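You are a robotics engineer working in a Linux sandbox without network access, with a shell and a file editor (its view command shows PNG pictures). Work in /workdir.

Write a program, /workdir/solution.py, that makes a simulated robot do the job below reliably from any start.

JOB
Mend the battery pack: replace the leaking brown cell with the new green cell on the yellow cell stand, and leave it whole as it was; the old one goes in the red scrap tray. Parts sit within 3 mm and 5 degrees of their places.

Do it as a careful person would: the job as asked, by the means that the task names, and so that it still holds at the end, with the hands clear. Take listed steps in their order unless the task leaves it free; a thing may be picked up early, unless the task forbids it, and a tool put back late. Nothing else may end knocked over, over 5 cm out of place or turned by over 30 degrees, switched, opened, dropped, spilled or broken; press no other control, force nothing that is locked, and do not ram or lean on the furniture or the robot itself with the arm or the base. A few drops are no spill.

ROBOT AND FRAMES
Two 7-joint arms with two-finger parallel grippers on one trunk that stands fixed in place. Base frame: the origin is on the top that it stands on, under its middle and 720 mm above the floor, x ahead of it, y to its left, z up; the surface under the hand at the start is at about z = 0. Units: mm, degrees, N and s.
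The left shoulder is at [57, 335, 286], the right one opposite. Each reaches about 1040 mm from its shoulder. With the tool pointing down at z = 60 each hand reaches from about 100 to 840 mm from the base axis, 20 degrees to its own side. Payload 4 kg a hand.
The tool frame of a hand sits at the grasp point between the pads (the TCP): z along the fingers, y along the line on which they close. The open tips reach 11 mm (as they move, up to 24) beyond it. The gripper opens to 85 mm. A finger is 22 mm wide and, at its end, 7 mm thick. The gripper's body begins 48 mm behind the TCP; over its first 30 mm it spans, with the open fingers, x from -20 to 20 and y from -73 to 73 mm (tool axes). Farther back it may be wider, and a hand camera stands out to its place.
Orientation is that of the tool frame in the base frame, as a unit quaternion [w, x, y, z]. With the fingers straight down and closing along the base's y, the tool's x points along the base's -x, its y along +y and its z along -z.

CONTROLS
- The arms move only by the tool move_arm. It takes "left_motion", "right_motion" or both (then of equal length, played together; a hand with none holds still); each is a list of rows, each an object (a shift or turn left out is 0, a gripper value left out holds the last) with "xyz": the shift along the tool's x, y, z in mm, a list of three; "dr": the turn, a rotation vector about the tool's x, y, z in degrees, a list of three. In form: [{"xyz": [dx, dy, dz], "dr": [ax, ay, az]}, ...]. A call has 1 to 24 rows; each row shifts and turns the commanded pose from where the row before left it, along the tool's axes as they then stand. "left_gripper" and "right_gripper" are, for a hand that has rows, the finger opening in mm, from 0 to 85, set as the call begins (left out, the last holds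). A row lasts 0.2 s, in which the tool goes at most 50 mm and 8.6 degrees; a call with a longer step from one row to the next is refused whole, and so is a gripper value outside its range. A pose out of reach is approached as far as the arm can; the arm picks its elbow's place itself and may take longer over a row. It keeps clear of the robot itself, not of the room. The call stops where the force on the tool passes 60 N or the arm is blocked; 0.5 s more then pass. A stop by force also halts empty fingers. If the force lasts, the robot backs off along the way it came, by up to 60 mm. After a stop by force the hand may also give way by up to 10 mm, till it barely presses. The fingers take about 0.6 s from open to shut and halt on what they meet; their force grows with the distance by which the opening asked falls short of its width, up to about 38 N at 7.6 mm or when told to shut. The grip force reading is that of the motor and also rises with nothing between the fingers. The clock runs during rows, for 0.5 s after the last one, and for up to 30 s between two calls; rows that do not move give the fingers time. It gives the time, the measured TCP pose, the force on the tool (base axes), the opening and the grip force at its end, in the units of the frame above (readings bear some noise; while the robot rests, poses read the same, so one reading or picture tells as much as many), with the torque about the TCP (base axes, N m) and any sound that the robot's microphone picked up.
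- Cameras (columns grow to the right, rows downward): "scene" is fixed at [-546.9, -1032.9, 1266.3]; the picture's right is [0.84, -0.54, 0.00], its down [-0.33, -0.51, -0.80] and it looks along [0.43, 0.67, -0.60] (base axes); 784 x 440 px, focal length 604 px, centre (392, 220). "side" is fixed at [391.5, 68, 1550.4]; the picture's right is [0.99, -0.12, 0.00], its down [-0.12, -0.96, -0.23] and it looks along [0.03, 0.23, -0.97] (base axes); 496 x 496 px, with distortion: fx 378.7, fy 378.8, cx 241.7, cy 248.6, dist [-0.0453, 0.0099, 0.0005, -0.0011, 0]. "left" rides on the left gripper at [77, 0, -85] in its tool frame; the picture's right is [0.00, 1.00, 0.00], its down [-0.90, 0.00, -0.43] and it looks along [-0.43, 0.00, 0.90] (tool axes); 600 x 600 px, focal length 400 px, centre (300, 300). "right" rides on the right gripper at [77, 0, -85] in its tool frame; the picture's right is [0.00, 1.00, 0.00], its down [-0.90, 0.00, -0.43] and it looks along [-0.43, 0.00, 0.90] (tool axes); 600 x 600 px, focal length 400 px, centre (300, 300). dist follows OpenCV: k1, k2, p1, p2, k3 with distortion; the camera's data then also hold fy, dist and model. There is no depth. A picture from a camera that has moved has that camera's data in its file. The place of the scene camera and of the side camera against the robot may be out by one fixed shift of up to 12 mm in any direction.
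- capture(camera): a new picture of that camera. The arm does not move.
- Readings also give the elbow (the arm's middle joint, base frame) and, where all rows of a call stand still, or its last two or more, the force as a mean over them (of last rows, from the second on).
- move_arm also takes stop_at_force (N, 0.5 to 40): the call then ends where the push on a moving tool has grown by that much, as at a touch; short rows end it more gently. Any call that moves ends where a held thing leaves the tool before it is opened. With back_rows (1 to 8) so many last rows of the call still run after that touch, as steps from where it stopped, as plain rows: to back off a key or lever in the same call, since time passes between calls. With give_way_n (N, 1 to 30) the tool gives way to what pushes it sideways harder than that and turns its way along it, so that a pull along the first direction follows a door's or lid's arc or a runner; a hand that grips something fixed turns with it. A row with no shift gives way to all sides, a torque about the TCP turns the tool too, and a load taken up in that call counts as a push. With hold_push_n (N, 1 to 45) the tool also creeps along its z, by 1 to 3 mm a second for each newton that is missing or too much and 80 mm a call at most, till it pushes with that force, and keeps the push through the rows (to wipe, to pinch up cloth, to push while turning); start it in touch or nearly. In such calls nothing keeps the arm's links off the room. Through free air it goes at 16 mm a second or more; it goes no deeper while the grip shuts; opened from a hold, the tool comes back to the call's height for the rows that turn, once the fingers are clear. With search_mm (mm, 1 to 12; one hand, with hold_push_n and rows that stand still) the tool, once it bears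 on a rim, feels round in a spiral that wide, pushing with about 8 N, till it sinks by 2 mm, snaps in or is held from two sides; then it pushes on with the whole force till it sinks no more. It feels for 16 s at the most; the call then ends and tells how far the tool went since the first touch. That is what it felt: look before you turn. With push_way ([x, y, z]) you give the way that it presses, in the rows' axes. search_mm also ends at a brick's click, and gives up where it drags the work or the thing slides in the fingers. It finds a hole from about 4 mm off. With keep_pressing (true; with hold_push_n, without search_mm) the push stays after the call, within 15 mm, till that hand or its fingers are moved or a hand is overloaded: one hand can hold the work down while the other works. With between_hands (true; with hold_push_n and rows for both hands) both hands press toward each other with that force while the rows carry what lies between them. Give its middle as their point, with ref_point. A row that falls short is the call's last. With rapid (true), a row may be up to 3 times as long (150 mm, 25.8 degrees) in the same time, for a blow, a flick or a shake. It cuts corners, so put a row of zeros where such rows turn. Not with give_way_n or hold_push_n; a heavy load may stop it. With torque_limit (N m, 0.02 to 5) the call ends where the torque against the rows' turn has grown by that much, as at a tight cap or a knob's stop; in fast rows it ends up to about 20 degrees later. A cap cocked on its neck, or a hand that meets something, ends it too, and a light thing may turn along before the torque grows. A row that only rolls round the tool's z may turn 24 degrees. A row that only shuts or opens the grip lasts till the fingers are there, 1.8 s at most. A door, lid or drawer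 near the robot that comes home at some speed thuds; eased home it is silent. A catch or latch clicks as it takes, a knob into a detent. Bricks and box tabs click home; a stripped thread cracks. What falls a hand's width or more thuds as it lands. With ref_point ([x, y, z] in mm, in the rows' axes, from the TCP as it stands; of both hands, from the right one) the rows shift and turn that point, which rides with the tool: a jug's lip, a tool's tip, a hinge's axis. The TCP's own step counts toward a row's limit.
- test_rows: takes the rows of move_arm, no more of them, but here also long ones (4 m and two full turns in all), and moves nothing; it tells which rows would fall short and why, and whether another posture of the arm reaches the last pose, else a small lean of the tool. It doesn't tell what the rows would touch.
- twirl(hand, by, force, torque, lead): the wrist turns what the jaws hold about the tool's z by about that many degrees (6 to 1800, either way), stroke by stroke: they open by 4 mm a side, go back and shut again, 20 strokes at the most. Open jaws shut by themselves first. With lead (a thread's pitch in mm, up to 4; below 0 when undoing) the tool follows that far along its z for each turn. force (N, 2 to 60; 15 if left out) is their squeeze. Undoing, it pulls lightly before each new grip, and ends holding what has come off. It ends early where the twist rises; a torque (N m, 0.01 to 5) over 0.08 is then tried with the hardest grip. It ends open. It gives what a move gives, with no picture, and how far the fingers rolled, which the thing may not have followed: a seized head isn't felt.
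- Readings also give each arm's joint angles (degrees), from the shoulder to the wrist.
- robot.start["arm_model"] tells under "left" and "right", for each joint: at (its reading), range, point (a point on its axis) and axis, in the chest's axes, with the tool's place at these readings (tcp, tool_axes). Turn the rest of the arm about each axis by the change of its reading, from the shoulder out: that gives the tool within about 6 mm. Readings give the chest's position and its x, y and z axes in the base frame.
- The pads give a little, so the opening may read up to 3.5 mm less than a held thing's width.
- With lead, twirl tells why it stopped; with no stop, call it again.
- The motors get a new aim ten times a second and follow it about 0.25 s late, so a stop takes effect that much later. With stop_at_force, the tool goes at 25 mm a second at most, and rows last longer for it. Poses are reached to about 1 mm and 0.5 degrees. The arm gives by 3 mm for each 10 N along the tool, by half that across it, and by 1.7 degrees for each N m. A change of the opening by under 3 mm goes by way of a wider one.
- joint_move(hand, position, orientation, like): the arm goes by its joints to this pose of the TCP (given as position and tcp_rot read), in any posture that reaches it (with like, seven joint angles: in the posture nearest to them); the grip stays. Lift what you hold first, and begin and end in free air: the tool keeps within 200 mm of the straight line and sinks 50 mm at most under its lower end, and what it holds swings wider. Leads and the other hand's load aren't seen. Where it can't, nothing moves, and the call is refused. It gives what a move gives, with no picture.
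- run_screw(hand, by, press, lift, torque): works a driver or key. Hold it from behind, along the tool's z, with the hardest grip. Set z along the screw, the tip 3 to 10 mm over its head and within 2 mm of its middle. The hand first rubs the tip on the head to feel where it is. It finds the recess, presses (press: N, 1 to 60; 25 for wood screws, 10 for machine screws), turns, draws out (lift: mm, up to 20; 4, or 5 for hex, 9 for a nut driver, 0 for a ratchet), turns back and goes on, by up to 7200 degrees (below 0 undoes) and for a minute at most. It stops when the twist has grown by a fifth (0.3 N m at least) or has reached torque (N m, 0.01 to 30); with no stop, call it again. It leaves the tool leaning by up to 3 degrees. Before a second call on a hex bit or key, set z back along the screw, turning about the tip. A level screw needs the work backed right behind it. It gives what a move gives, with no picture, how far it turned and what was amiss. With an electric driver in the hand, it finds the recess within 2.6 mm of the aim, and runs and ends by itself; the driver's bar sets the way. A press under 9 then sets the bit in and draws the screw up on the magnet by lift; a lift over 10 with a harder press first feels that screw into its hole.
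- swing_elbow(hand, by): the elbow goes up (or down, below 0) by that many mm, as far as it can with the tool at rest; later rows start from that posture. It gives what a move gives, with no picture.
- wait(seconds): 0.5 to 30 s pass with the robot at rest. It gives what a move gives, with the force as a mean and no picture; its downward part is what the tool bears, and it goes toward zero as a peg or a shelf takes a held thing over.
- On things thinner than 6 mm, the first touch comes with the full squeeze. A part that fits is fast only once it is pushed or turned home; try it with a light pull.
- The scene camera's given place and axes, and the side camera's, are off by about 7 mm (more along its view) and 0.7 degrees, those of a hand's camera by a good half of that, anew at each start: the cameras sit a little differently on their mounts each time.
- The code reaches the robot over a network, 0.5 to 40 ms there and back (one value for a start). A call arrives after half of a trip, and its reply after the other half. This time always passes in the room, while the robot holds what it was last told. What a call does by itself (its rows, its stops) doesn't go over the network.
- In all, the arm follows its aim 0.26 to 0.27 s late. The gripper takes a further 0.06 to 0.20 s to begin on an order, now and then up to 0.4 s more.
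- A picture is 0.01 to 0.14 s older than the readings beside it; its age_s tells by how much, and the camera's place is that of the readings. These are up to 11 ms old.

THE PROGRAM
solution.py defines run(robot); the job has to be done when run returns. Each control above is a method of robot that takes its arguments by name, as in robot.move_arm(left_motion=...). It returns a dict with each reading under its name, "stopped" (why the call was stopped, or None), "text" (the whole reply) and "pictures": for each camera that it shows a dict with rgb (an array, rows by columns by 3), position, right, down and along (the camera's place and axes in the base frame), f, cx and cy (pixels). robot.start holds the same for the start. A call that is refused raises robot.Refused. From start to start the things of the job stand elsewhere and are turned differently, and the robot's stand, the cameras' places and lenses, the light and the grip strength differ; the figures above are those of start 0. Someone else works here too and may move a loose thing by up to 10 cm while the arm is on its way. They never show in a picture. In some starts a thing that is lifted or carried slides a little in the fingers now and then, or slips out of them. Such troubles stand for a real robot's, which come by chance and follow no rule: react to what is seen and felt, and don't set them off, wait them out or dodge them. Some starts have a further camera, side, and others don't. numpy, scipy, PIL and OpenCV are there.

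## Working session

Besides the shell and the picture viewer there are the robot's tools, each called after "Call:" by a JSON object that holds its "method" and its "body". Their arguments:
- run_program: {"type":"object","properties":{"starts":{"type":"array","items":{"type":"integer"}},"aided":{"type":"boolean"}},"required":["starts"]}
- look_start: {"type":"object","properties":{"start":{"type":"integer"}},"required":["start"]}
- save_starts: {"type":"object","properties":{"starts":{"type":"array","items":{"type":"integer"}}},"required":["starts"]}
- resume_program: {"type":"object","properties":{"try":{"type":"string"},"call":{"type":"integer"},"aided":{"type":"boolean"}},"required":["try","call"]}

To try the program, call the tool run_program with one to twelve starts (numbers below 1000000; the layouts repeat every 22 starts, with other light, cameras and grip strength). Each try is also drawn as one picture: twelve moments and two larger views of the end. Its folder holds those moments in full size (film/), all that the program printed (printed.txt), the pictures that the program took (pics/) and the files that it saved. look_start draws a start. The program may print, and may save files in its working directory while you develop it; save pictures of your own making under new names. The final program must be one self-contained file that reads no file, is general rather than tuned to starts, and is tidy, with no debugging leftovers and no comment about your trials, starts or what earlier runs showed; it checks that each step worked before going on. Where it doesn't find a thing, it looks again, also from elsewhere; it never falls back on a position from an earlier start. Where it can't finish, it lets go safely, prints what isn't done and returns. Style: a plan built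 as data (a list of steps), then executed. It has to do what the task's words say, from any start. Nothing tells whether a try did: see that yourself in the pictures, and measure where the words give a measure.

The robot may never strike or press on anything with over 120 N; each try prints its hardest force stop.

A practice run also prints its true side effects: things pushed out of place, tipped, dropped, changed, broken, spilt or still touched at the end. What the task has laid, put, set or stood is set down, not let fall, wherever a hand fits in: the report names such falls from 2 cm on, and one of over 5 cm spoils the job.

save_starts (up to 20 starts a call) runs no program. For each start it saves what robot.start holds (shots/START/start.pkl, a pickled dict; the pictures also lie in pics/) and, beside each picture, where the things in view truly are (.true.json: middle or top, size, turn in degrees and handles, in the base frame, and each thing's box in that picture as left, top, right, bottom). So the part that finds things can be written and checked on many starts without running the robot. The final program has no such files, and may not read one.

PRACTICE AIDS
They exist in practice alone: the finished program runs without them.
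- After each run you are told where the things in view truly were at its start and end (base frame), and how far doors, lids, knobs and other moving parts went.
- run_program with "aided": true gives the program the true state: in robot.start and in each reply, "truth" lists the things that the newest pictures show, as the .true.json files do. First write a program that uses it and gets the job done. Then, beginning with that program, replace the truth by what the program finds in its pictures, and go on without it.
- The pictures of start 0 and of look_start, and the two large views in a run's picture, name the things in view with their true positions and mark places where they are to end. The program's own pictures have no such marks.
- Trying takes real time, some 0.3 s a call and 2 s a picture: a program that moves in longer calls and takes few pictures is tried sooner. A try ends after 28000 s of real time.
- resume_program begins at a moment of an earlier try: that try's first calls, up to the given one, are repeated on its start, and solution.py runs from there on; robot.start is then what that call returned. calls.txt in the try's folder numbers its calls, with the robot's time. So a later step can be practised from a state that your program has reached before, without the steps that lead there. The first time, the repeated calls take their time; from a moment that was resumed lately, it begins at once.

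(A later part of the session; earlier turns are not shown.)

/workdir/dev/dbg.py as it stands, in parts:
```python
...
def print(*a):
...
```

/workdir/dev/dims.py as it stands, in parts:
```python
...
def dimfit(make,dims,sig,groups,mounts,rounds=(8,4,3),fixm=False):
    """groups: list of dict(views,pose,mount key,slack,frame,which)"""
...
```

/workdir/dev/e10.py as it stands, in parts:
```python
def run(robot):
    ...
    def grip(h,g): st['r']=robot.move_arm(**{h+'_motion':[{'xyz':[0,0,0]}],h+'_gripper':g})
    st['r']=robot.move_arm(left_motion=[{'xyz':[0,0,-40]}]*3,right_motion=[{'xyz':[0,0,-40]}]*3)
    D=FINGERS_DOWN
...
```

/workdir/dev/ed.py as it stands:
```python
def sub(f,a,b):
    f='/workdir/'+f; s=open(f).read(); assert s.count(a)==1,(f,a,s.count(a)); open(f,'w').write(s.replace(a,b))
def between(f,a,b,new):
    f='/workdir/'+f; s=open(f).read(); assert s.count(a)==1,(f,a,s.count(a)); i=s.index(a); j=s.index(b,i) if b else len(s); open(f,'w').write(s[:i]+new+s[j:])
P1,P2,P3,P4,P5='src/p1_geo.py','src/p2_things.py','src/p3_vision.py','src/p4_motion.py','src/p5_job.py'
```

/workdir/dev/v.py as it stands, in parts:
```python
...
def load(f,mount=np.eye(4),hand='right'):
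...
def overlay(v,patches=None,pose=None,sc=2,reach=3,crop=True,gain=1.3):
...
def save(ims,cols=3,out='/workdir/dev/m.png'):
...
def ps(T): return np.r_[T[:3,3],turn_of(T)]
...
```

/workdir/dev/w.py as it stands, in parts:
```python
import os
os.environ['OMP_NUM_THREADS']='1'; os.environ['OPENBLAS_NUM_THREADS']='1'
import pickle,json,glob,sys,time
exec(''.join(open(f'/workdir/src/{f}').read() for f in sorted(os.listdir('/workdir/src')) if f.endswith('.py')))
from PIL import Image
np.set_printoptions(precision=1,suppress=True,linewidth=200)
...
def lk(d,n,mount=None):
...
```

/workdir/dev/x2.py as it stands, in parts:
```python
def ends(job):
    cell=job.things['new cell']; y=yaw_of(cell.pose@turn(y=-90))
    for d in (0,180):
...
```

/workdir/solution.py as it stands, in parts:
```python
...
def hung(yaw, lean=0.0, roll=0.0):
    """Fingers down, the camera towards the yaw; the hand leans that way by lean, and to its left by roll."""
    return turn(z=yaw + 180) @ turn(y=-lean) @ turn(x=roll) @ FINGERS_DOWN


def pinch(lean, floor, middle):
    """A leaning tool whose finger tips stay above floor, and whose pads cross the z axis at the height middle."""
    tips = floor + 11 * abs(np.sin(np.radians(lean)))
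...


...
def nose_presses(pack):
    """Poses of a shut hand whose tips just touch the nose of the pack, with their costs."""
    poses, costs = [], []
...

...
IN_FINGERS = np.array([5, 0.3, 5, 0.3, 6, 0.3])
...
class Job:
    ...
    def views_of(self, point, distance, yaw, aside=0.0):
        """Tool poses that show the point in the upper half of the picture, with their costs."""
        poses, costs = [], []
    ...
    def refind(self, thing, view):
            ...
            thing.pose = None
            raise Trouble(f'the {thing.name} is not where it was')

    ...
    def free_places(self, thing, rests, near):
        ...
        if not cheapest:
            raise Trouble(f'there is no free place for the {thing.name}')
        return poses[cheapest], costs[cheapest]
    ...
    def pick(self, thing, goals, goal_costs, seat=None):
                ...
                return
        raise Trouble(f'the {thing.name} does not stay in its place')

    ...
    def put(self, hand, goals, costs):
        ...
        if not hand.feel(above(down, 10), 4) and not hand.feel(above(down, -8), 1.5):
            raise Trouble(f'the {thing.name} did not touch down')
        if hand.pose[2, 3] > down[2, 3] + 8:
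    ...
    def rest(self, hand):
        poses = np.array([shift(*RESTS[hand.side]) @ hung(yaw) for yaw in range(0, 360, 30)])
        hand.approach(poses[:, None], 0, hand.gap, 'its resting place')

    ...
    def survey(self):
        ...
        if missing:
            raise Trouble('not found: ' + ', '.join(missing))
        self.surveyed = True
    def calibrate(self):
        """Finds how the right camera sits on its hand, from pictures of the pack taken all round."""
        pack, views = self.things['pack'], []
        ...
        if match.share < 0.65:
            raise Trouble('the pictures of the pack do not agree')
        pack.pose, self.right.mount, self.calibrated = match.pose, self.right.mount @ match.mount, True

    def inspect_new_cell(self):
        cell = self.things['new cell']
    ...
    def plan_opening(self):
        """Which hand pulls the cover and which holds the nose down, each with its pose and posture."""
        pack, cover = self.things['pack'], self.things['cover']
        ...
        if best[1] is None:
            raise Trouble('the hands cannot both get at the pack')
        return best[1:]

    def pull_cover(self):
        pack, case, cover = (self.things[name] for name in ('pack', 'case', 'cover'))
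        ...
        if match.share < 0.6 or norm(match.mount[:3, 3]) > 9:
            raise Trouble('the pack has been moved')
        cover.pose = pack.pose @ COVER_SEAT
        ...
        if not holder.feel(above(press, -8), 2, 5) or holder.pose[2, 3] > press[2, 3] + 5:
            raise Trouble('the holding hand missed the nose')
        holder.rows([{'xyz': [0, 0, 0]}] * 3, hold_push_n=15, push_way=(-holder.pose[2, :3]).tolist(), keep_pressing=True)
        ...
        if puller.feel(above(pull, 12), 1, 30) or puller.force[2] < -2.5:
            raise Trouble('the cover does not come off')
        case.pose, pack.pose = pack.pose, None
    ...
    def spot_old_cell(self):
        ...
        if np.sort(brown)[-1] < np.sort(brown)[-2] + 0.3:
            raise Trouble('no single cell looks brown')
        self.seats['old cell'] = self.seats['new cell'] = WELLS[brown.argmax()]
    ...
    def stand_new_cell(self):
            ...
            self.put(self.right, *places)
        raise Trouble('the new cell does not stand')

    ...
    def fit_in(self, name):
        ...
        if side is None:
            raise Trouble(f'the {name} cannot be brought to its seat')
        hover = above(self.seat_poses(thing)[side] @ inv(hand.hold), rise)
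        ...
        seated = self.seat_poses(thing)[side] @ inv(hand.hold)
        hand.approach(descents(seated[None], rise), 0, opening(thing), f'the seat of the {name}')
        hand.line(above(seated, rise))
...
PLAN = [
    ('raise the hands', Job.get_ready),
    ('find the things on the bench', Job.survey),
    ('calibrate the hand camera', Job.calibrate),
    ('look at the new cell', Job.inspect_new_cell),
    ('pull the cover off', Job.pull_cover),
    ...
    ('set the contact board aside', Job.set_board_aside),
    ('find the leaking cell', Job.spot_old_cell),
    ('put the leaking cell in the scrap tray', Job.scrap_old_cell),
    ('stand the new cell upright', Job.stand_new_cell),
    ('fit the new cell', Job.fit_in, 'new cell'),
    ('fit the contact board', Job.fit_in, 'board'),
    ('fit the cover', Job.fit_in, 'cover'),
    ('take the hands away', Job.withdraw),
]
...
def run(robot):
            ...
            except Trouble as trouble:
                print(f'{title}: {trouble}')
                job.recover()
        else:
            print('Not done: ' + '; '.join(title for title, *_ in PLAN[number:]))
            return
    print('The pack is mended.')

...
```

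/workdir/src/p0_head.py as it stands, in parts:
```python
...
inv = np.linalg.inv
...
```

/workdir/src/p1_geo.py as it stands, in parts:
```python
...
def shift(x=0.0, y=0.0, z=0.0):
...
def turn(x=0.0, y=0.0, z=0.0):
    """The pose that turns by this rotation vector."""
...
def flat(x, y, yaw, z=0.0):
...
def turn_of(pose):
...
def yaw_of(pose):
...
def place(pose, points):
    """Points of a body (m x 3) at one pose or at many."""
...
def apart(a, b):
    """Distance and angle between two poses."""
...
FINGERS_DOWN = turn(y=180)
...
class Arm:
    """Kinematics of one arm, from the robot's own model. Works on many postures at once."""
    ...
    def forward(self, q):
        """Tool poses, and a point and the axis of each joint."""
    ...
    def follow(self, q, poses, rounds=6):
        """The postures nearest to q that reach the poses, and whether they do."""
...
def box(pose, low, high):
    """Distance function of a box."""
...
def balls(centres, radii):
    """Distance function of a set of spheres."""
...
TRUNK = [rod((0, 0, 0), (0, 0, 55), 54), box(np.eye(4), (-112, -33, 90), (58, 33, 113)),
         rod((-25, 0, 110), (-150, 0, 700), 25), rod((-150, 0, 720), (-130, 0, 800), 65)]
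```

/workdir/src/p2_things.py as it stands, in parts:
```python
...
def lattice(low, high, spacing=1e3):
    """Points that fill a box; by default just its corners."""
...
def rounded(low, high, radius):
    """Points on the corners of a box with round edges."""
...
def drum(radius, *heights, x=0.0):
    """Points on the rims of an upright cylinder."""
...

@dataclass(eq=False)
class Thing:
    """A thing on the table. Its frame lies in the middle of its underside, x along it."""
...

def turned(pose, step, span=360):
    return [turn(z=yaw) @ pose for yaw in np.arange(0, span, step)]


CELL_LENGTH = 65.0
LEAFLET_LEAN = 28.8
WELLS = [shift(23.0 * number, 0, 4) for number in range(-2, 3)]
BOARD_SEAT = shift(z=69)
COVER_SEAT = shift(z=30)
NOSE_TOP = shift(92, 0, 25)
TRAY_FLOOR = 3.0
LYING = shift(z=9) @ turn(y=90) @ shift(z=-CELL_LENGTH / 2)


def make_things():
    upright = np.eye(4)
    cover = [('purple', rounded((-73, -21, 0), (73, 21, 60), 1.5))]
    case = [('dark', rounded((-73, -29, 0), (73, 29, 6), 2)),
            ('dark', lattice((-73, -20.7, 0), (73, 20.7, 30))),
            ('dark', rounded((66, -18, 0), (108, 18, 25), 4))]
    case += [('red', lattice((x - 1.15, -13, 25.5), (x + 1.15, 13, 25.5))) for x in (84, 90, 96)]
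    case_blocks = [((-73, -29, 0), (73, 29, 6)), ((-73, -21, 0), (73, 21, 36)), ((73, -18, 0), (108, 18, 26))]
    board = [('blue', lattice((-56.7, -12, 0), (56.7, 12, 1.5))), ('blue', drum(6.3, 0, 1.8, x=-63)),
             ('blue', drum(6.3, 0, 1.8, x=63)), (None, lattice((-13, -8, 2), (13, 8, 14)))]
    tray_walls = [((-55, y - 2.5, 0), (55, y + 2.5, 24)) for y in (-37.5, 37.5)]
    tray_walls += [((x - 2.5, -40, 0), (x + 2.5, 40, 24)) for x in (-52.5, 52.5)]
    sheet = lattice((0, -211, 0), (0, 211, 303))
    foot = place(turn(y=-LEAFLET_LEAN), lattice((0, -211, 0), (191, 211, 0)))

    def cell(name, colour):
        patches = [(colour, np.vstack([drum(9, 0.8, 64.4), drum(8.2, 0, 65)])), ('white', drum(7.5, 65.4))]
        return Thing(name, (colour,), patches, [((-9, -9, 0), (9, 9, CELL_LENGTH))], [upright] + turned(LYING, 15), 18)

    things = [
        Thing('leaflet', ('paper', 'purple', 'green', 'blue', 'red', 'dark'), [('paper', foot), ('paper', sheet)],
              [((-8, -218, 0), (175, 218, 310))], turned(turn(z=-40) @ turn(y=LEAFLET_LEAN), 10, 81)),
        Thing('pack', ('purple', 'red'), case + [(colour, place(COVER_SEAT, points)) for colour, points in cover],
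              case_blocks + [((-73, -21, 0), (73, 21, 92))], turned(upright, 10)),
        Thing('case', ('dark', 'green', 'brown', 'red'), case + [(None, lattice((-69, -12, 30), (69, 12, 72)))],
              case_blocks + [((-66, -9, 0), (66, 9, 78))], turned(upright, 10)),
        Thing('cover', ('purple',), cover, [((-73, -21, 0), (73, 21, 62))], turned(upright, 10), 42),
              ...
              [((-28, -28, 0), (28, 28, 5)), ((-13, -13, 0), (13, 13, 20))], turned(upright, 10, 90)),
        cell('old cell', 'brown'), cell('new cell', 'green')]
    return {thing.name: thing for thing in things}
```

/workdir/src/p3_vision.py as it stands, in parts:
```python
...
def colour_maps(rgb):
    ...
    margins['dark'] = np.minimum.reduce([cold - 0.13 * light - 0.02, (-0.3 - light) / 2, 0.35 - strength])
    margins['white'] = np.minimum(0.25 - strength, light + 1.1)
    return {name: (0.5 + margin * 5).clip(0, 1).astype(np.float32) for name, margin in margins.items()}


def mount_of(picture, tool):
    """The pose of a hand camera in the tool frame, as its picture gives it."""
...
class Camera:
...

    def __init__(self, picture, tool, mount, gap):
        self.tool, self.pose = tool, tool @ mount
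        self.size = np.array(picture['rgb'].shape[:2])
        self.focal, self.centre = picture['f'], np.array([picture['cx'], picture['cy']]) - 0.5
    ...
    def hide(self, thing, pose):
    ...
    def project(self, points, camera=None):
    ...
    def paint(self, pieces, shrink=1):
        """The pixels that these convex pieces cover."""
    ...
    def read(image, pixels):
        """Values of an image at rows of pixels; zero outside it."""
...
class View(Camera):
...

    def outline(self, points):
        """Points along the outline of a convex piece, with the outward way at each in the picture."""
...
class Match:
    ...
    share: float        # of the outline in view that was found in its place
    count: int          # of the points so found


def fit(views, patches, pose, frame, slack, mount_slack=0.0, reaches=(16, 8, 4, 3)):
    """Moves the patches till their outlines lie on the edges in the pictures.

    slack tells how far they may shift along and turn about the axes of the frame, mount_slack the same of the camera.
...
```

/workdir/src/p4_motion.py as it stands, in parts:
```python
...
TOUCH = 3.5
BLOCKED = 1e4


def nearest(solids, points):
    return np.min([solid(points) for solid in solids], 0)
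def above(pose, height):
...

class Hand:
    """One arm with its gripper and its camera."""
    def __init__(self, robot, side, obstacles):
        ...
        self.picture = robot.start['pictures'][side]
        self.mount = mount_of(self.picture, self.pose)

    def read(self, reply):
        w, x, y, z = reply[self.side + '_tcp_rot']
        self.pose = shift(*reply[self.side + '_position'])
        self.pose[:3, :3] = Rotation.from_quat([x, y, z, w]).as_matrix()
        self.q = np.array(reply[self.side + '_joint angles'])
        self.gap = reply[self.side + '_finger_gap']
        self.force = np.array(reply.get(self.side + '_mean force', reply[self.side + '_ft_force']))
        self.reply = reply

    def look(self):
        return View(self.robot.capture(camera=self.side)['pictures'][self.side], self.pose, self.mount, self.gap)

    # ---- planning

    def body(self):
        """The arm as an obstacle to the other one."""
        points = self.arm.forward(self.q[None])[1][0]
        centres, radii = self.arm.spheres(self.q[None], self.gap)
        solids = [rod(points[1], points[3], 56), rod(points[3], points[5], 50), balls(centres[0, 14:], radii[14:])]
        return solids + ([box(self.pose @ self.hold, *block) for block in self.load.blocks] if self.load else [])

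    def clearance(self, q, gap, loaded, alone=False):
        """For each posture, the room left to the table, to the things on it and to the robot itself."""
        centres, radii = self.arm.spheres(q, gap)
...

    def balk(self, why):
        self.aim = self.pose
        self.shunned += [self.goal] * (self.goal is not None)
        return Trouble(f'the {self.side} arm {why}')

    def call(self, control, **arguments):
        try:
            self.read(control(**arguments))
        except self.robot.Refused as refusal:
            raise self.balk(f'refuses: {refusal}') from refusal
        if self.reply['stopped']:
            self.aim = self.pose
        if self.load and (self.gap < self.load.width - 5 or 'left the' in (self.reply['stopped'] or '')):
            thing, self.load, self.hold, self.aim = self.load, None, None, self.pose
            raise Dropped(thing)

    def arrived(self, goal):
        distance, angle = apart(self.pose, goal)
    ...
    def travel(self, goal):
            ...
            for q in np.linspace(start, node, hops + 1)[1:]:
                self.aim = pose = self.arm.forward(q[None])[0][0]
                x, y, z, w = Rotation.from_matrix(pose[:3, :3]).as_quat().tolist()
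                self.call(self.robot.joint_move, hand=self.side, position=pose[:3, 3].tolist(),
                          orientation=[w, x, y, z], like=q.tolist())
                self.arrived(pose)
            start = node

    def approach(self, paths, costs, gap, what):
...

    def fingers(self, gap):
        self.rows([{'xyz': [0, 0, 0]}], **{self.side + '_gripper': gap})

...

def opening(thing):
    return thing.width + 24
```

View /workdir/dev/m.png

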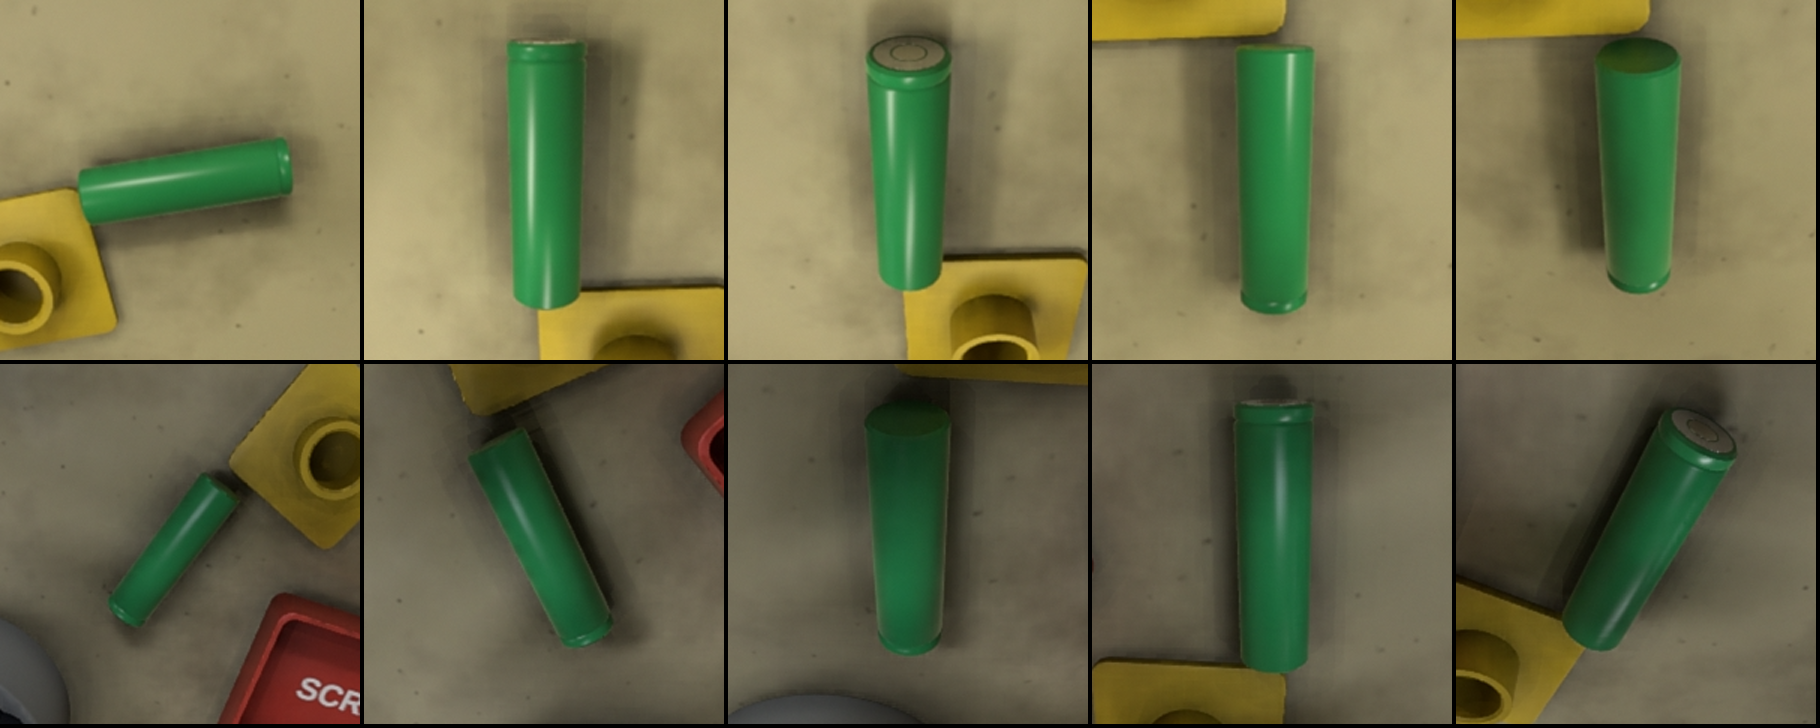

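```bash
cd /workdir; cat dev/dims.py | cut -c1-220 | head -30; cat > dev/t.py <<'E'
exec(open('/workdir/dev/w.py').read())
T=make_things()
V=[]
for d,n in (('019_start1',10),('019_start3',9),('019_start5',9),('019_start8',10),('018_start0',9),('019_start4',15)):
    v=lk(d,n)
    if v.d['side']!='right': v=lk(d,n-1)
    m=fit([v],T['pack'].patches,v.d['poses']['pack'],v.d['poses']['pack'],ON_TABLE); v.P=m.pose; v.maps['grey']=1-v.maps['purple']; V.append(v)
def model(p):
    x0,x1,y,w,h=p
    return [('grey',rounded((x0,s*y-w,60),(x1,s*y+w,60+h),.5)) for s in(-1,1)]
p=np.array([-44,44,12,2,2.])
for reach in (14,8,4,3):
    E=[v.edges(model(p),v.P,reach) for v in V]
    def pts(e,q):
        X=e[:,:3].copy(); s=np.sign(X[:,1])
        X[:,0]=q[0]+(X[:,0]-p[0])*(q[1]-q[0])/(p[1]-p[0]); X[:,1]=s*(q[2]+(abs(X[:,1])-p[2])*q[3]/p[3]); X[:,2]=60+(X[:,2]-60)*q[4]/p[4]; return X
    res=lambda q:np.concatenate([((v.project(place(v.P,pts(e,q)))-e[:,5:7])*e[:,3:5]).sum(1)*e[:,7] for v,e in zip(V,E)])
    p=least_squares(res,p,loss='soft_l1').x; print(p.round(2).tolist())
save([overlay(v,model(p),v.P,2) for v in V],3)
E
sed -i 's/^from PIL import Image/from PIL import Image\nfrom scipy.optimize import least_squares/' dev/w.py; python dev/t.py
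```

```text
exec(open('/workdir/dev/v.py').read())
def hulldist(P,Q):
    H=P[cv2.convexHull(P.astype(np.float32),returnPoints=False)[:,0]]; D=np.roll(H,-1,0)-H; L=norm(D,axis=1); k=L>1e-3; H,D,L=H[k],D[k],L[k]
    N=D[:,::-1]*(1,-1)/L[:,None]
    return ((Q[:,None]-H)*N).sum(2).max(1)
def dimfit(make,dims,sig,groups,mounts,rounds=(8,4,3),fixm=False):
    """groups: list of dict(views,pose,mount key,slack,frame,which)"""
    keys=list(dims); d0=np.array([dims[k] for k in keys],float); sg=np.array([sig.get(k,1.5) for k in keys]); mk=list(mounts)
    MS=np.array([3,3,3,.4,.4,.4])*(0 if fixm else 1)
    x=np.zeros(len(keys)+6*len(mk)+6*len(groups))
    def un(x):
        d=dict(zip(keys,d0+x[:len(keys)]*sg)); o=len(keys)
        M={k:mounts[k]@step_of(x[o+6*i:o+6*i+6]*MS) for i,k in enumerate(mk)}; o+=6*len(mk)
        P=[g['frame']@step_of(x[o+6*i:o+6*i+6]*g['slack'])@inv(g['frame'])@g['pose'] for i,g in enumerate(groups)]
        return d,M,P
    for reach in rounds:
        d,M,P=un(x); obs=[]
        for gi,g in enumerate(groups):
            pat=make(d,g['which'])
            for v in g['views']:
                v.pose=v.given@M[g['m']]
                for n,(c,_) in enumerate(pat):
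                    if c is None: continue
                    # keep only patch n
                    E=edges_of(v,pat,P[gi],reach,n); E=E[E[:,7]>0]
                    if len(E): obs.append((gi,v,n,E[:,5:7],E[:,7]))
        def res(x,split=False):
            d,M,P=un(x); pats=[make(d,g['which']) for g in groups]; R=[]
            for gi,v,n,Q,w in obs:
                r=hulldist(v.project(place(P[gi],pats[gi][n][1]),v.given@M[groups[gi]['m']]),Q); s=reach/5
[-33.08, 43.35, 12.56, 1.65, 59.57]
[-34.04, 43.77, 12.27, 1.79, 44.52]
[-33.87, 44.03, 12.12, 1.96, 39.33]
[-32.92, 44.29, 11.97, 2.16, 34.51]
```

View /workdir/dev/m.png

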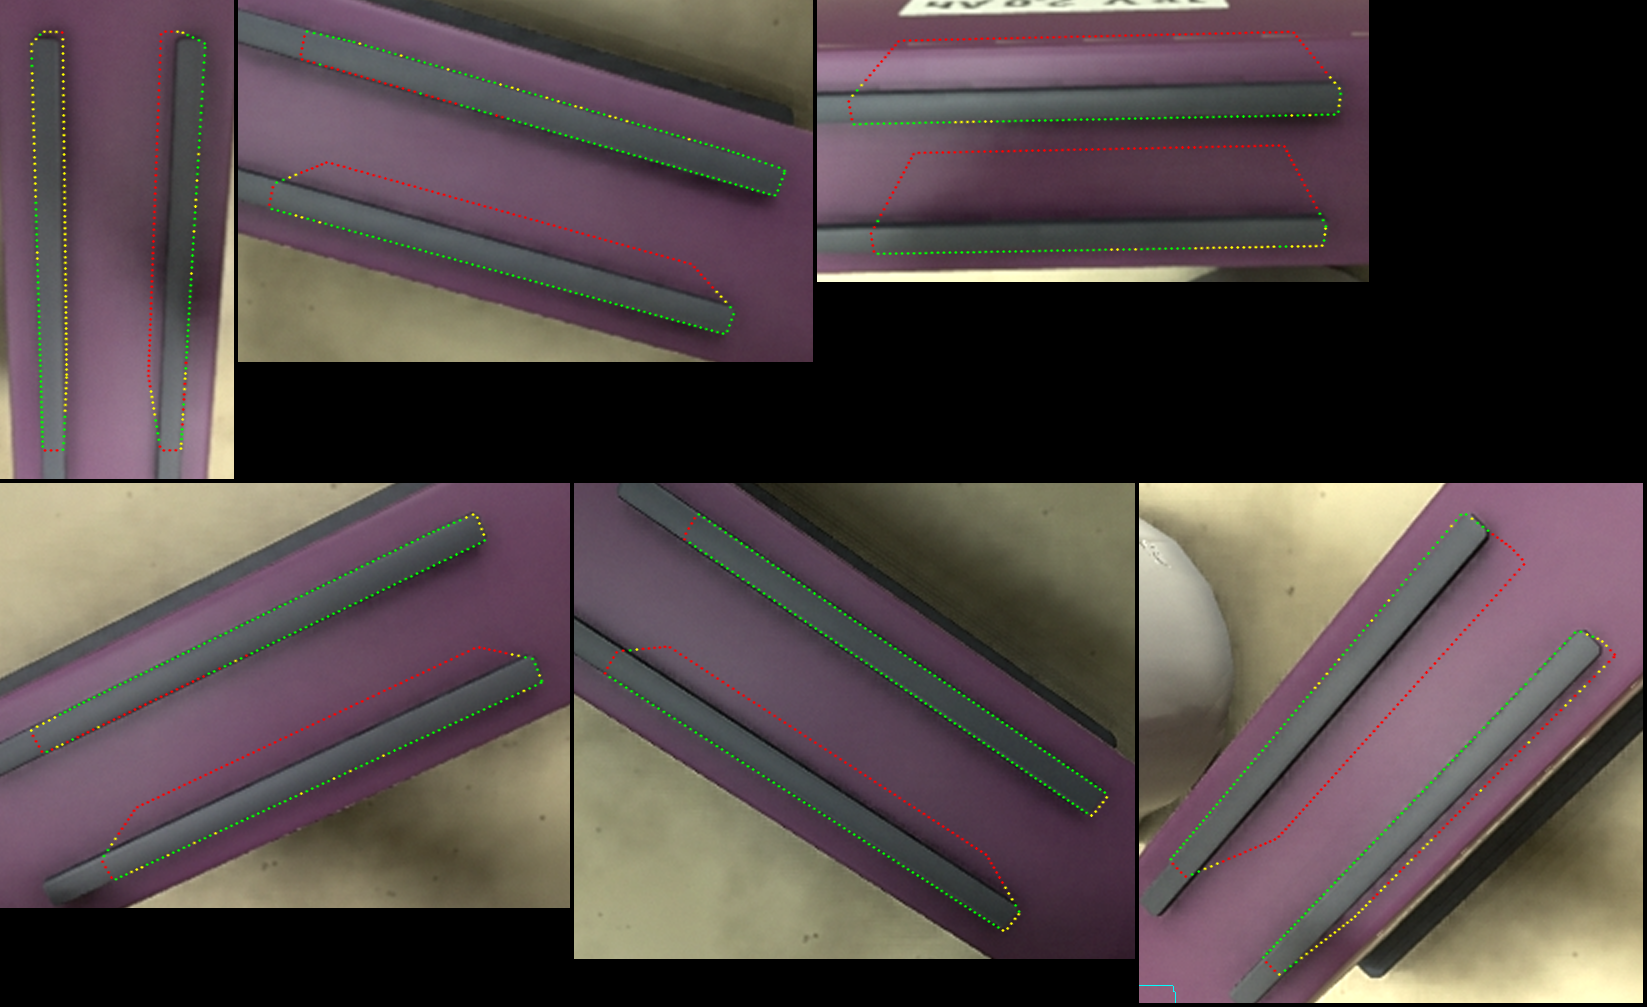

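```bash
cd /workdir; sed -i 's/v.P=m.pose;/v.P=m.pose@COVER_SEAT;/' dev/t.py; python dev/t.py
```

```text
[-44.68, 44.71, 12.04, 2.29, 3.77]
[-44.69, 44.71, 12.04, 2.26, 3.51]
[-44.7, 44.73, 12.04, 2.26, 3.51]
[-44.7, 44.72, 12.04, 2.26, 3.51]
```

```bash
cd /workdir; tail -15 dev/dims.py | cut -c1-250; python - <<'E'
import json,pickle
p=pickle.load(open('/workdir/runs/019_start5/look_12.pkl','rb'))
for t in p['truth']: print({k:v for k,v in t.items() if k!='box'})
p=pickle.load(open('/workdir/runs/019_start5/look_09.pkl','rb'))
for t in p['truth'][:3]: print({k:v for k,v in t.items() if k!='box'})
E
```

```text
                r=hulldist(v.project(place(P[gi],pats[gi][n][1]),v.given@M[groups[gi]['m']]),Q); s=reach/5
                R.append(r if split else np.sign(r)*np.sqrt(w*s*s*np.log1p((r/s)**2)))
            return R if split else np.r_[np.concatenate(R),x*.7]
        x=least_squares(res,x,diff_step=None,max_nfev=12,jac=lambda x:(lambda r:np.transpose([res(x+1e-3*u)-r for u in np.eye(len(x))])*1e3)(res(x))).x
    d,M,P=un(x); R=res(x,True)
    print({k:round(float(v),2) for k,v in d.items()}); print('median abs',np.median(np.abs(np.concatenate(R))).round(3),len(np.concatenate(R)))
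    for k in M: print('mount',k,ps(M[k]))
    for g,p in zip(groups,P):
        print(g['which'],ps(inv(g['frame'])@p) if g.get('rel') else ps(p))
        for v in g['views']: v.pose=v.given@M[g['m']]
    return d,M,P
def edges_of(v,pat,pose,reach,n):
    keep=[(c if i==n else None,p) for i,(c,p) in enumerate(pat) if i>=n or c==pat[n][0]]
    keep.sort(key=lambda t:t[0] is None)
    return v.edges(keep,pose,reach)
{'name': 'battery pack case', 'centre': [121.0, 44.0, 39.0], 'size': [181.0, 58.0, 78.0], 'yaw': -88.0, 'tilt': 0, 'foot_top_z': [0.0, 78.0]}
{'name': 'green cell', 'centre': [119.0, 107.0, 37.0], 'size': [18.0, 18.0, 65.0], 'yaw': -88.0, 'tilt': 0, 'foot_top_z': [4.0, 69.0]}
{'name': 'green cell', 'centre': [120.0, 84.0, 37.0], 'size': [18.0, 18.0, 65.0], 'yaw': -88.0, 'tilt': 0, 'foot_top_z': [4.0, 69.0]}
{'name': 'green cell', 'centre': [121.0, 61.0, 37.0], 'size': [18.0, 18.0, 65.0], 'yaw': -88.0, 'tilt': 0, 'foot_top_z': [4.0, 69.0]}
{'name': 'green cell', 'centre': [153.0, -203.0, 33.0], 'size': [18.0, 18.0, 65.0], 'yaw': -57.0, 'tilt': 0, 'foot_top_z': [0.0, 65.0]}
{'name': 'green cell', 'centre': [122.0, 15.0, 37.0], 'size': [18.0, 18.0, 65.0], 'yaw': -88.0, 'tilt': 0, 'foot_top_z': [4.0, 69.0]}
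{'name': 'blue contact board', 'centre': [121.0, 61.0, 76.0], 'size': [139.0, 24.0, 14.0], 'yaw': -88.0, 'tilt': 0, 'foot_top_z': [69.0, 83.0]}
{'name': 'pack cover', 'centre': [226.0, 45.0, 31.0], 'size': [146.0, 42.0, 62.0], 'yaw': -90.0, 'tilt': 0, 'foot_top_z': [0.0, 62.0]}
{'name': 'leaking brown cell', 'centre': [121.0, 38.0, 37.0], 'size': [18.0, 18.0, 65.0], 'yaw': -88.0, 'tilt': 0, 'foot_top_z': [4.0, 69.0]}
{'name': 'red scrap tray', 'top': [60.0, -170.0, 3.0], 'size': [100.0, 70.0], 'yaw': -90.0}
{'name': 'yellow cell stand', 'centre': [180.0, -125.0, 10.0], 'size': [56.0, 56.0, 20.0], 'yaw': -90.0, 'tilt': 0, 'foot_top_z': [0.0, 20.0]}
{'name': 'red scrap tray', 'centre': [60.0, -170.0, 12.0], 'size': [110.0, 80.0, 24.0], 'yaw': -90.0, 'tilt': 0, 'foot_top_z': [0.0, 24.0]}
{'name': 'leaflet', 'centre': [393.0, 188.0, 133.0], 'size': [420.0, 193.0, 265.0], 'yaw': -78.0, 'tilt': 0, 'foot_top_z': [0.0, 265.0]}
{'name': 'spares drawer', 'centre': [56.0, 120.0, -164.0], 'handles': [[-115.0, 120.0, -130.0]], 'moves': 'slides', 'axis': [-1.0, 0.0, 0.0], 'now': 0.0, 'shut_open': [0.0, 280.0]}
{'name': 'battery pack case', 'centre': [121.0, 44.0, 39.0], 'size': [181.0, 58.0, 78.0], 'yaw': -88.0, 'tilt': 0, 'foot_top_z': [0.0, 78.0]}
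{'name': 'green cell', 'centre': [153.0, -203.0, 33.0], 'size': [18.0, 18.0, 65.0], 'yaw': -57.0, 'tilt': 0, 'foot_top_z': [0.0, 65.0]}
{'name': 'pack cover', 'centre': [121.0, 61.0, 61.0], 'size': [146.0, 42.0, 62.0], 'yaw': -88.0, 'tilt': 0, 'foot_top_z': [30.0, 92.0]}
```

```bash
cd /workdir; sed -i '1s/v.py/w.py/' dev/dims.py; cat > dev/t.py <<'E'
exec(open('/workdir/dev/dims.py').read())
T=make_things()
def make(d,w):
    cov=[('purple',rounded((-d['L'],-d['W'],d['z0']),(d['L'],d['W'],d['H']),d['r']))]+[('grey',rounded((-d['rl'],s*12-d['rw'],d['H']-1),(d['rl'],s*12+d['rw'],d['rh']),.5)) for s in(-1,1)]
    if w=='cover': return cov
    return T['case'].patches[:-1]+[(c,place(COVER_SEAT,p)) for c,p in cov]
G=[];M={}
for d,ns,cv in (('019_start1',(3,4,5,6,7,9),23),('019_start3',(3,4,5,6,7,9),21),('019_start5',(3,4,5,6,7,9),22),('018_start0',(3,4,5,6,7,9),22),('021_start2',(3,4,5,6,7),0),('021_start12',(3,4,5,6,7),0)):
    last=lk(d,9 if cv else 8); M[d]=last.d['mount']; vs=[lk(d,n,M[d]) for n in ns]
    if cv: vs.append(lk(d,cv))
    for v in vs: v.given=v.tool; v.maps['grey']=1-v.maps['purple']
    P=last.d['poses']['pack']; G.append(dict(views=vs[:len(ns)],pose=P,m=d,slack=ON_TABLE,frame=P,which='pack'))
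    if cv:
        P=fit(vs[-1:],T['cover'].patches,vs[-1].d['poses']['cover'],vs[-1].d['poses']['cover'],ON_TABLE).pose; G.append(dict(views=vs[-1:],pose=P,m=d,slack=ON_TABLE,frame=P,which='cover'))
d,MM,P=dimfit(make,dict(L=73,W=21,z0=0,H=60,r=1.5,rl=45,rw=2.2,rh=62.5),{},G,M,rounds=(5,3))
for k in M: print(k,ps(inv(M[k])@MM[k]).round(2).tolist())
E
time python dev/t.py
```

```text
{'L': 73.17, 'W': 21.2, 'z0': -1.91, 'H': 61.43, 'r': 3.72, 'rl': 44.66, 'rw': 2.22, 'rh': 63.47}
median abs 0.302 24015
mount 019_start1 [ 73.5  -5.4 -84.8 -20.  -20.   88.2]
mount 019_start3 [ 75.9  -4.5 -84.6 -19.8 -20.4  88.5]
mount 019_start5 [ 77.2   1.4 -84.2 -19.5 -20.2  88.5]
mount 018_start0 [ 74.5  -0.2 -83.9 -20.2 -20.1  88.3]
mount 021_start2 [ 78.4   2.  -84.4 -19.6 -20.4  88.1]
mount 021_start12 [ 77.3   0.  -85.3 -20.  -19.9  88.6]
pack [ 132.2   31.4    0.    -0.    -0.  -111.3]
cover [  80.   174.5    0.    -0.    -0.  -150. ]
pack [174.  187.1   0.    0.    0.  -87.7]
cover [ 355.1 -200.2    0.    -0.    -0.  -179.8]
pack [121.   61.5  -0.    0.    0.  -88.3]
cover [226.6  46.    0.    0.    0.  -89.7]
pack [ 154.7   64.6    0.    -0.    -0.  -106.4]
cover [ 259.5 -183.     0.     0.     0.   -87.9]
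pack [158.8 125.   -0.    0.    0.  -44.9]
pack [145.3 126.9   0.    0.    0.  -72.9]
019_start1 [-0.04, 0.24, 0.22, 0.05, 0.03, 0.02]
019_start3 [-0.13, -0.21, 0.1, -0.04, 0.03, -0.03]
019_start5 [0.08, -0.21, 0.27, -0.03, -0.02, -0.01]
018_start0 [-0.01, -0.03, 0.01, -0.02, 0.02, 0.02]
021_start2 [0.16, -0.07, 0.15, -0.01, -0.03, -0.05]
021_start12 [-0.11, -0.09, 0.22, -0.0, 0.03, -0.04]
real	0m57.336s
user	0m56.289s
sys	0m0.893s
```

```bash
cd /workdir; sed -i "s/rounded((-d\['L'\],-d\['W'\],d\['z0'\]),(d\['L'\],d\['W'\],d\['H'\]),d\['r'\]))\]/np.maximum(rounded((-d['L'],-d['W'],-9),(d['L'],d['W'],d['H']),d['r']),(-99,-99,d['z0'])))]/; s/dict(L=73,W=21,z0=0,H=60,r=1.5,rl=45,rw=2.2,rh=62.5)/dict(L=73,W=21,z0=0,H=61.5,r=3,rl=45,rw=2.2,rh=63.5)/" dev/t.py; python dev/t.py | head -2; wc -l src/*; grep -n "calibrated" src/p5_job.py
```

```text
{'L': 73.17, 'W': 21.21, 'z0': 0.11, 'H': 61.66, 'r': 3.92, 'rl': 44.67, 'rw': 2.22, 'rh': 63.52}
median abs 0.304 24002
   30 src/p0_head.py
  198 src/p1_geo.py
   89 src/p2_things.py
  227 src/p3_vision.py
  257 src/p4_motion.py
  479 src/p5_job.py
 1280 total
91:        self.surveyed = self.calibrated = False
102:        match = fit([view], thing.patches, pose, shift(*pose[:3, 3]), ON_TABLE if self.calibrated else NEAR_TABLE)
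281:        pack.pose, self.right.mount, self.calibrated = match.pose, self.right.mount @ match.mount, True
```

```bash
cd /workdir; mkdir -p dev/old; cp -r src dev/old/src1; cat > src/p0_head.py <<'E'
"""Mend the battery pack: swap the leaking brown cell for the new green one.

One hand holds the pack down by its nose while the other pulls the cover off. The right hand does the
rest, guided by its camera: board off, old cell into the tray, new cell in, board on, cover on.

Lengths are in mm, angles in degrees, forces in N. A pose is a 4 x 4 matrix in the base frame.
"""
import itertools
from dataclasses import dataclass

import cv2
import numpy as np
from scipy.sparse.csgraph import dijkstra
from scipy.spatial.transform import Rotation

inv = np.linalg.inv
norm = np.linalg.norm


class Trouble(Exception):
    """A step did not go as expected."""


E
python - <<'E'
exec(open('/workdir/dev/ed.py').read())
s=open('/workdir/'+P1).read().rstrip('\n')+'\n'; open('/workdir/'+P1,'w').write(s)
between(P2,"@dataclass(eq=False)\nclass Thing:",None,'''def turned(pose, step, span=360):
    return [turn(z=yaw) @ pose for yaw in np.arange(0, span, step)]


@dataclass(eq=False)
class Thing:
    """A thing on the bench. Its frame lies in the middle of its underside, x along it (of a cell, z)."""
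    name: str
    colours: tuple              # it is found by the first; the others may be taken for other things
    patches: list               # convex pieces as (colour, points), later ones over earlier ones
    blocks: list                # boxes (low, high) to keep clear of
    rests: list                 # the ways in which it can lie on the table
    width: float = 0.0          # between the fingers
    seat: np.ndarray = None     # its pose in the pack
    fitted: bool = False        # whether it is there
    pose: np.ndarray = None     # None while it is fitted, held or lost
    last_pose: np.ndarray = None
    view: object = None         # the picture in which it was last found

    @property
    def is_cell(self):
        return 'cell' in self.name

    def points(self, spacing):
        return np.vstack([lattice(low, high, spacing) for low, high in self.blocks])

    def keeps_heading(self, pose):
        axis = 2 if self.is_cell else 0
        return self.last_pose is not None and self.last_pose[:3, axis] @ pose[:3, axis] > 0.3


UPRIGHT = np.eye(4)
CELL_LENGTH = 65.0
LYING = shift(z=9) @ turn(y=90) @ shift(z=-CELL_LENGTH / 2)
END_FOR_END = shift(z=CELL_LENGTH) @ turn(y=180)
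WELLS = [shift(23.0 * number, 0, 4) for number in range(-2, 3)]
NOSE_TOP = shift(92, 0, 25)
TRAY_FLOOR = 3.0
LEAFLET_LEAN = 28.8

CASE_PATCHES = [('dark', rounded((-73, -29, 0), (73, 29, 6), 2)), ('dark', lattice((-73, -20.7, 0), (73, 20.7, 30))),
                ('dark', rounded((66, -18, 0), (108, 18, 25), 4)),
                *[('red', lattice((x - 1.15, -13, 25.5), (x + 1.15, 13, 25.5))) for x in (84, 90, 96)],
                (None, lattice((-66, -9, 30), (66, 9, 70)))]
CASE_BLOCKS = [((-73, -29, 0), (73, 29, 6)), ((-73, -21, 0), (73, 21, 36)), ((73, -18, 0), (108, 18, 26)),
               ((-66, -9, 0), (66, 9, 78))]


def make_things():
    cover = [('purple', np.maximum(rounded((-73.15, -21.2, -9), (73.15, 21.2, 61.7), 3.9), (-99, -99, 0))),
             *[('not purple', rounded((-44.7, y - 2.2, 60.7), (44.7, y + 2.2, 63.5), 0.5)) for y in (-12, 12)]]
    board = [('blue', lattice((-56.7, -12, 0), (56.7, 12, 1.5))), ('blue', drum(6.3, 0, 1.8, x=-63)),
             ('blue', drum(6.3, 0, 1.8, x=63)), (None, lattice((-13, -8, 2), (13, 8, 14)))]
    tray_walls = [((-55, y - 2.5, 0), (55, y + 2.5, 24)) for y in (-37.5, 37.5)]
    tray_walls += [((x - 2.5, -40, 0), (x + 2.5, 40, 24)) for x in (-52.5, 52.5)]
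    sheet = lattice((0, -211, 0), (0, 211, 303))
    foot = place(turn(y=-LEAFLET_LEAN), lattice((0, -211, 0), (191, 211, 0)))

    def cell(name, colour, fitted):
        patches = [(colour, np.vstack([drum(9, 0.8, 64.4), drum(8.2, 0, 65)])), ('white', drum(7.5, 65.4))]
        blocks = [((-9, -9, 0), (9, 9, CELL_LENGTH))]
        return Thing(name, (colour,), patches, blocks, [UPRIGHT] + turned(LYING, 15), 18, fitted=fitted)

    things = [
        Thing('leaflet', ('paper', 'purple', 'green', 'blue', 'red', 'dark'), [('paper', foot), ('paper', sheet)],
              [((-8, -218, 0), (175, 218, 310))], turned(turn(z=-40) @ turn(y=LEAFLET_LEAN), 10, 81)),
        Thing('pack', (), [], [], turned(UPRIGHT, 10)),
        Thing('tray', ('red',), [('red', rounded((-55, -40, 0), (55, 40, 24), 3))],
              tray_walls + [((-55, -40, 0), (55, 40, TRAY_FLOOR))], turned(UPRIGHT, 10, 180)),
        Thing('stand', ('yellow',), [('yellow', rounded((-28, -28, 0), (28, 28, 4), 2))],
              [((-28, -28, 0), (28, 28, 5)), ((-13, -13, 0), (13, 13, 20))], turned(UPRIGHT, 10, 90)),
        Thing('cover', ('purple',), cover, [((-73, -21, 0), (73, 21, 63))], turned(UPRIGHT, 10), 42, shift(z=30), True),
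        Thing('board', ('blue',), board, [((-69, -12, 0), (69, 12, 2)), ((-13, -8, 0), (13, 8, 14))],
              turned(UPRIGHT, 10), 16, shift(z=69), True),
        cell('old cell', 'brown', True), cell('new cell', 'green', False)]
    return {thing.name: thing for thing in things}


def dress(pack, cover, board):
    """Gives the pack the look and the bulk that it has with the parts now fitted."""
    pack.colours = ('purple', 'red') if cover.fitted else ('dark', 'green', 'brown', 'red')
    pack.patches, pack.blocks = list(CASE_PATCHES), list(CASE_BLOCKS)
    top = cover if cover.fitted else board
    if top.fitted:
        pack.patches += [(colour, place(top.seat, points)) for colour, points in top.patches]
        pack.blocks += [place(top.seat, block) for block in top.blocks]
''')
sub(P3,"""    margins['white'] = np.minimum(0.25 - strength, light + 1.1)
""","""    margins['white'] = np.minimum(0.25 - strength, light + 1.1)
    margins['not purple'] = -margins['purple']
""")
sub(P3,"""    def __init__(self, picture, tool, mount, gap):
        super().__init__(picture, tool, mount, gap)
""","""    def __init__(self, picture, tool, mount, gap, calibrated=True):
        super().__init__(picture, tool, mount, gap)
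        self.calibrated = calibrated
""")
sub(P3,"""    def outline(self, points):""","""    def share_of(self, colour, points):
        \"\"\"How much of that colour the picture has at these points.\"\"\"
        return self.read(self.maps[colour], self.project(points)[None]).mean()

    def outline(self, points):""")
sub(P3,"""    count: int          # of the points so found
""","""    count: int          # of the points so found

    @property
    def merit(self):
        return self.share * self.count
""")
# ---- hand
sub(P4,"BLOCKED = 1e4\n","BLOCKED = 1e4\nIN_FINGERS = np.array([5, 0.3, 5, 0.3, 6, 0.3])\nSLIDES = [(0, 0, 0), (0, 7, 0), (0, 14, 0), (-7, 3, 0), (7, 3, 0), (0, 3, -9), (0, 3, 9)]    # x, z, tilt\n")
sub(P4,"""        self.mount = mount_of(self.picture, self.pose)
""","""        self.mount, self.calibrated = mount_of(self.picture, self.pose), False
""")
between(P4,"    def look(self):","    # ---- planning",'''    def look(self):
        """Takes a picture. A load is measured in it, as it may have slid in the fingers, and then masked."""
        picture = self.robot.capture(camera=self.side)['pictures'][self.side]
        view = View(picture, self.pose, self.mount, self.gap, self.calibrated)
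        if self.load:
            poses = [self.pose @ shift(x, 0, z) @ turn(y=tilt) @ self.hold for x, z, tilt in SLIDES]
            match = max((fit([view], self.load.patches, pose, self.pose, IN_FINGERS) for pose in poses),
                        key=lambda match: match.merit)
            if match.share > 0.45:
                self.hold = held_as(self.load, inv(self.pose) @ match.pose)
            view.hide(self.load, self.pose @ self.hold)
        return view

''')
between(P4,"    def balk(self, why):","    def arrived(self, goal):",'''    def balk(self, why):
        self.aim = self.pose
        return Trouble(f'the {self.side} arm {why}')

    def call(self, control, **arguments):
        try:
            self.read(control(**arguments))
        except self.robot.Refused as refusal:
            raise self.balk(f'refuses: {refusal}') from refusal
        if self.reply['stopped']:
            self.aim = self.pose
        if self.load and self.gap < self.load.width - 5:
            thing, self.load = self.load, None
            thing.last_pose = self.pose @ self.hold
            raise self.balk(f'has lost the {thing.name}')

''')
sub(P4,"""                self.aim = pose = self.arm.forward(q[None])[0][0]
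""","""                pose = self.arm.forward(q[None])[0][0]
""")
sub(P4,"""                self.arrived(pose)
""","""                self.arrived(pose)
                self.aim = shift(*(pose - self.pose)[:3, 3]) @ self.pose
""")
between(P4,"    def fingers(self, gap):",None,'''    def back_off(self, height):
        """Goes straight up towards that height, as far as the rest of the robot leaves room."""
        poses = np.array([above(self.pose, lift) for lift in np.arange(0, max(height - self.pose[2, 3], 1), 10)])
        q, reached = self.arm.follow([self.q] * len(poses), poses)
        room = self.clearance(q, self.gap, True)[2]
        steps = np.cumprod(reached & (room > min(room[0], 10) - 3)).sum()
        if steps > 1:
            self.aim = self.pose
            self.straight(poses[steps - 1], 4, stop_at_force=15)
            self.aim = self.pose

    def weight(self):
        """What the tool bears, as a mean."""
        self.rows([{'xyz': [0, 0, 0]}] * 5)
        return -self.force[2]

    def fingers(self, gap):
        self.rows([{'xyz': [0, 0, 0]}], **{self.side + '_gripper': gap})

    def grasp(self, thing, pose, tool):
        """Comes down to the tool pose and shuts the fingers on the thing, which is at that pose."""
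        self.line(above(tool, self.pose[2, 3] - tool[2, 3]))
        if self.feel(tool, 4, 5):
            raise Trouble(f'the fingers met something on their way to the {thing.name}')
        self.fingers(0)
        gap = self.gap
        if abs(gap - thing.width) > 3.5:
            self.fingers(opening(thing))
            raise Trouble(f'the fingers shut to {gap:.0f} mm instead of on the {thing.name}')
        self.load, self.hold, thing.pose = thing, held_as(thing, inv(self.pose) @ pose), None

    def release(self):
        thing, self.load = self.load, None
        thing.last_pose = self.pose @ self.hold
        self.fingers(opening(thing))
''')
sub(P4,"class Hand:",'''def opening(thing):
    return thing.width + 24


def held_as(thing, hold):
    """A cell is round, so its frame is spun till its y lies along the line on which the fingers close."""
    return hold @ turn(z=np.degrees(np.arctan2(-hold[1, 0], hold[1, 1]))) if thing.is_cell else hold


class Hand:''')
E
cat > src/p5_job.py <<'E'


# ---------------------------------------------------------------- grasps and places

HOVER = 45
OVER_PACK = 92


def hung(yaw, lean=0.0, roll=0.0):
    """Fingers down, the camera towards the yaw; the hand leans that way by lean, and to its left by roll."""
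    return turn(z=yaw + 180) @ turn(y=-lean) @ turn(x=roll) @ FINGERS_DOWN


def pinch(lean, floor, middle):
    """A leaning tool whose finger tips stay above floor, and whose pads cross the z axis at the height middle."""
    tips = floor + 11 * abs(np.sin(np.radians(lean)))
    return shift(z=middle) @ hung(0, lean) @ shift(z=(middle - tips) / np.cos(np.radians(lean)) - 24)


def stands(pose):
    return pose[2, 2] > 0.7


def grasps(thing, pose):
    """Ways to take the thing at that pose, as (cost, tool poses); all poses of one way hold it alike."""
    if thing.name == 'cover':
        ways = [(abs(lean) / 5 + abs(x) / 5, [flat(x, 0, yaw) @ pinch(lean, 33, 48)])
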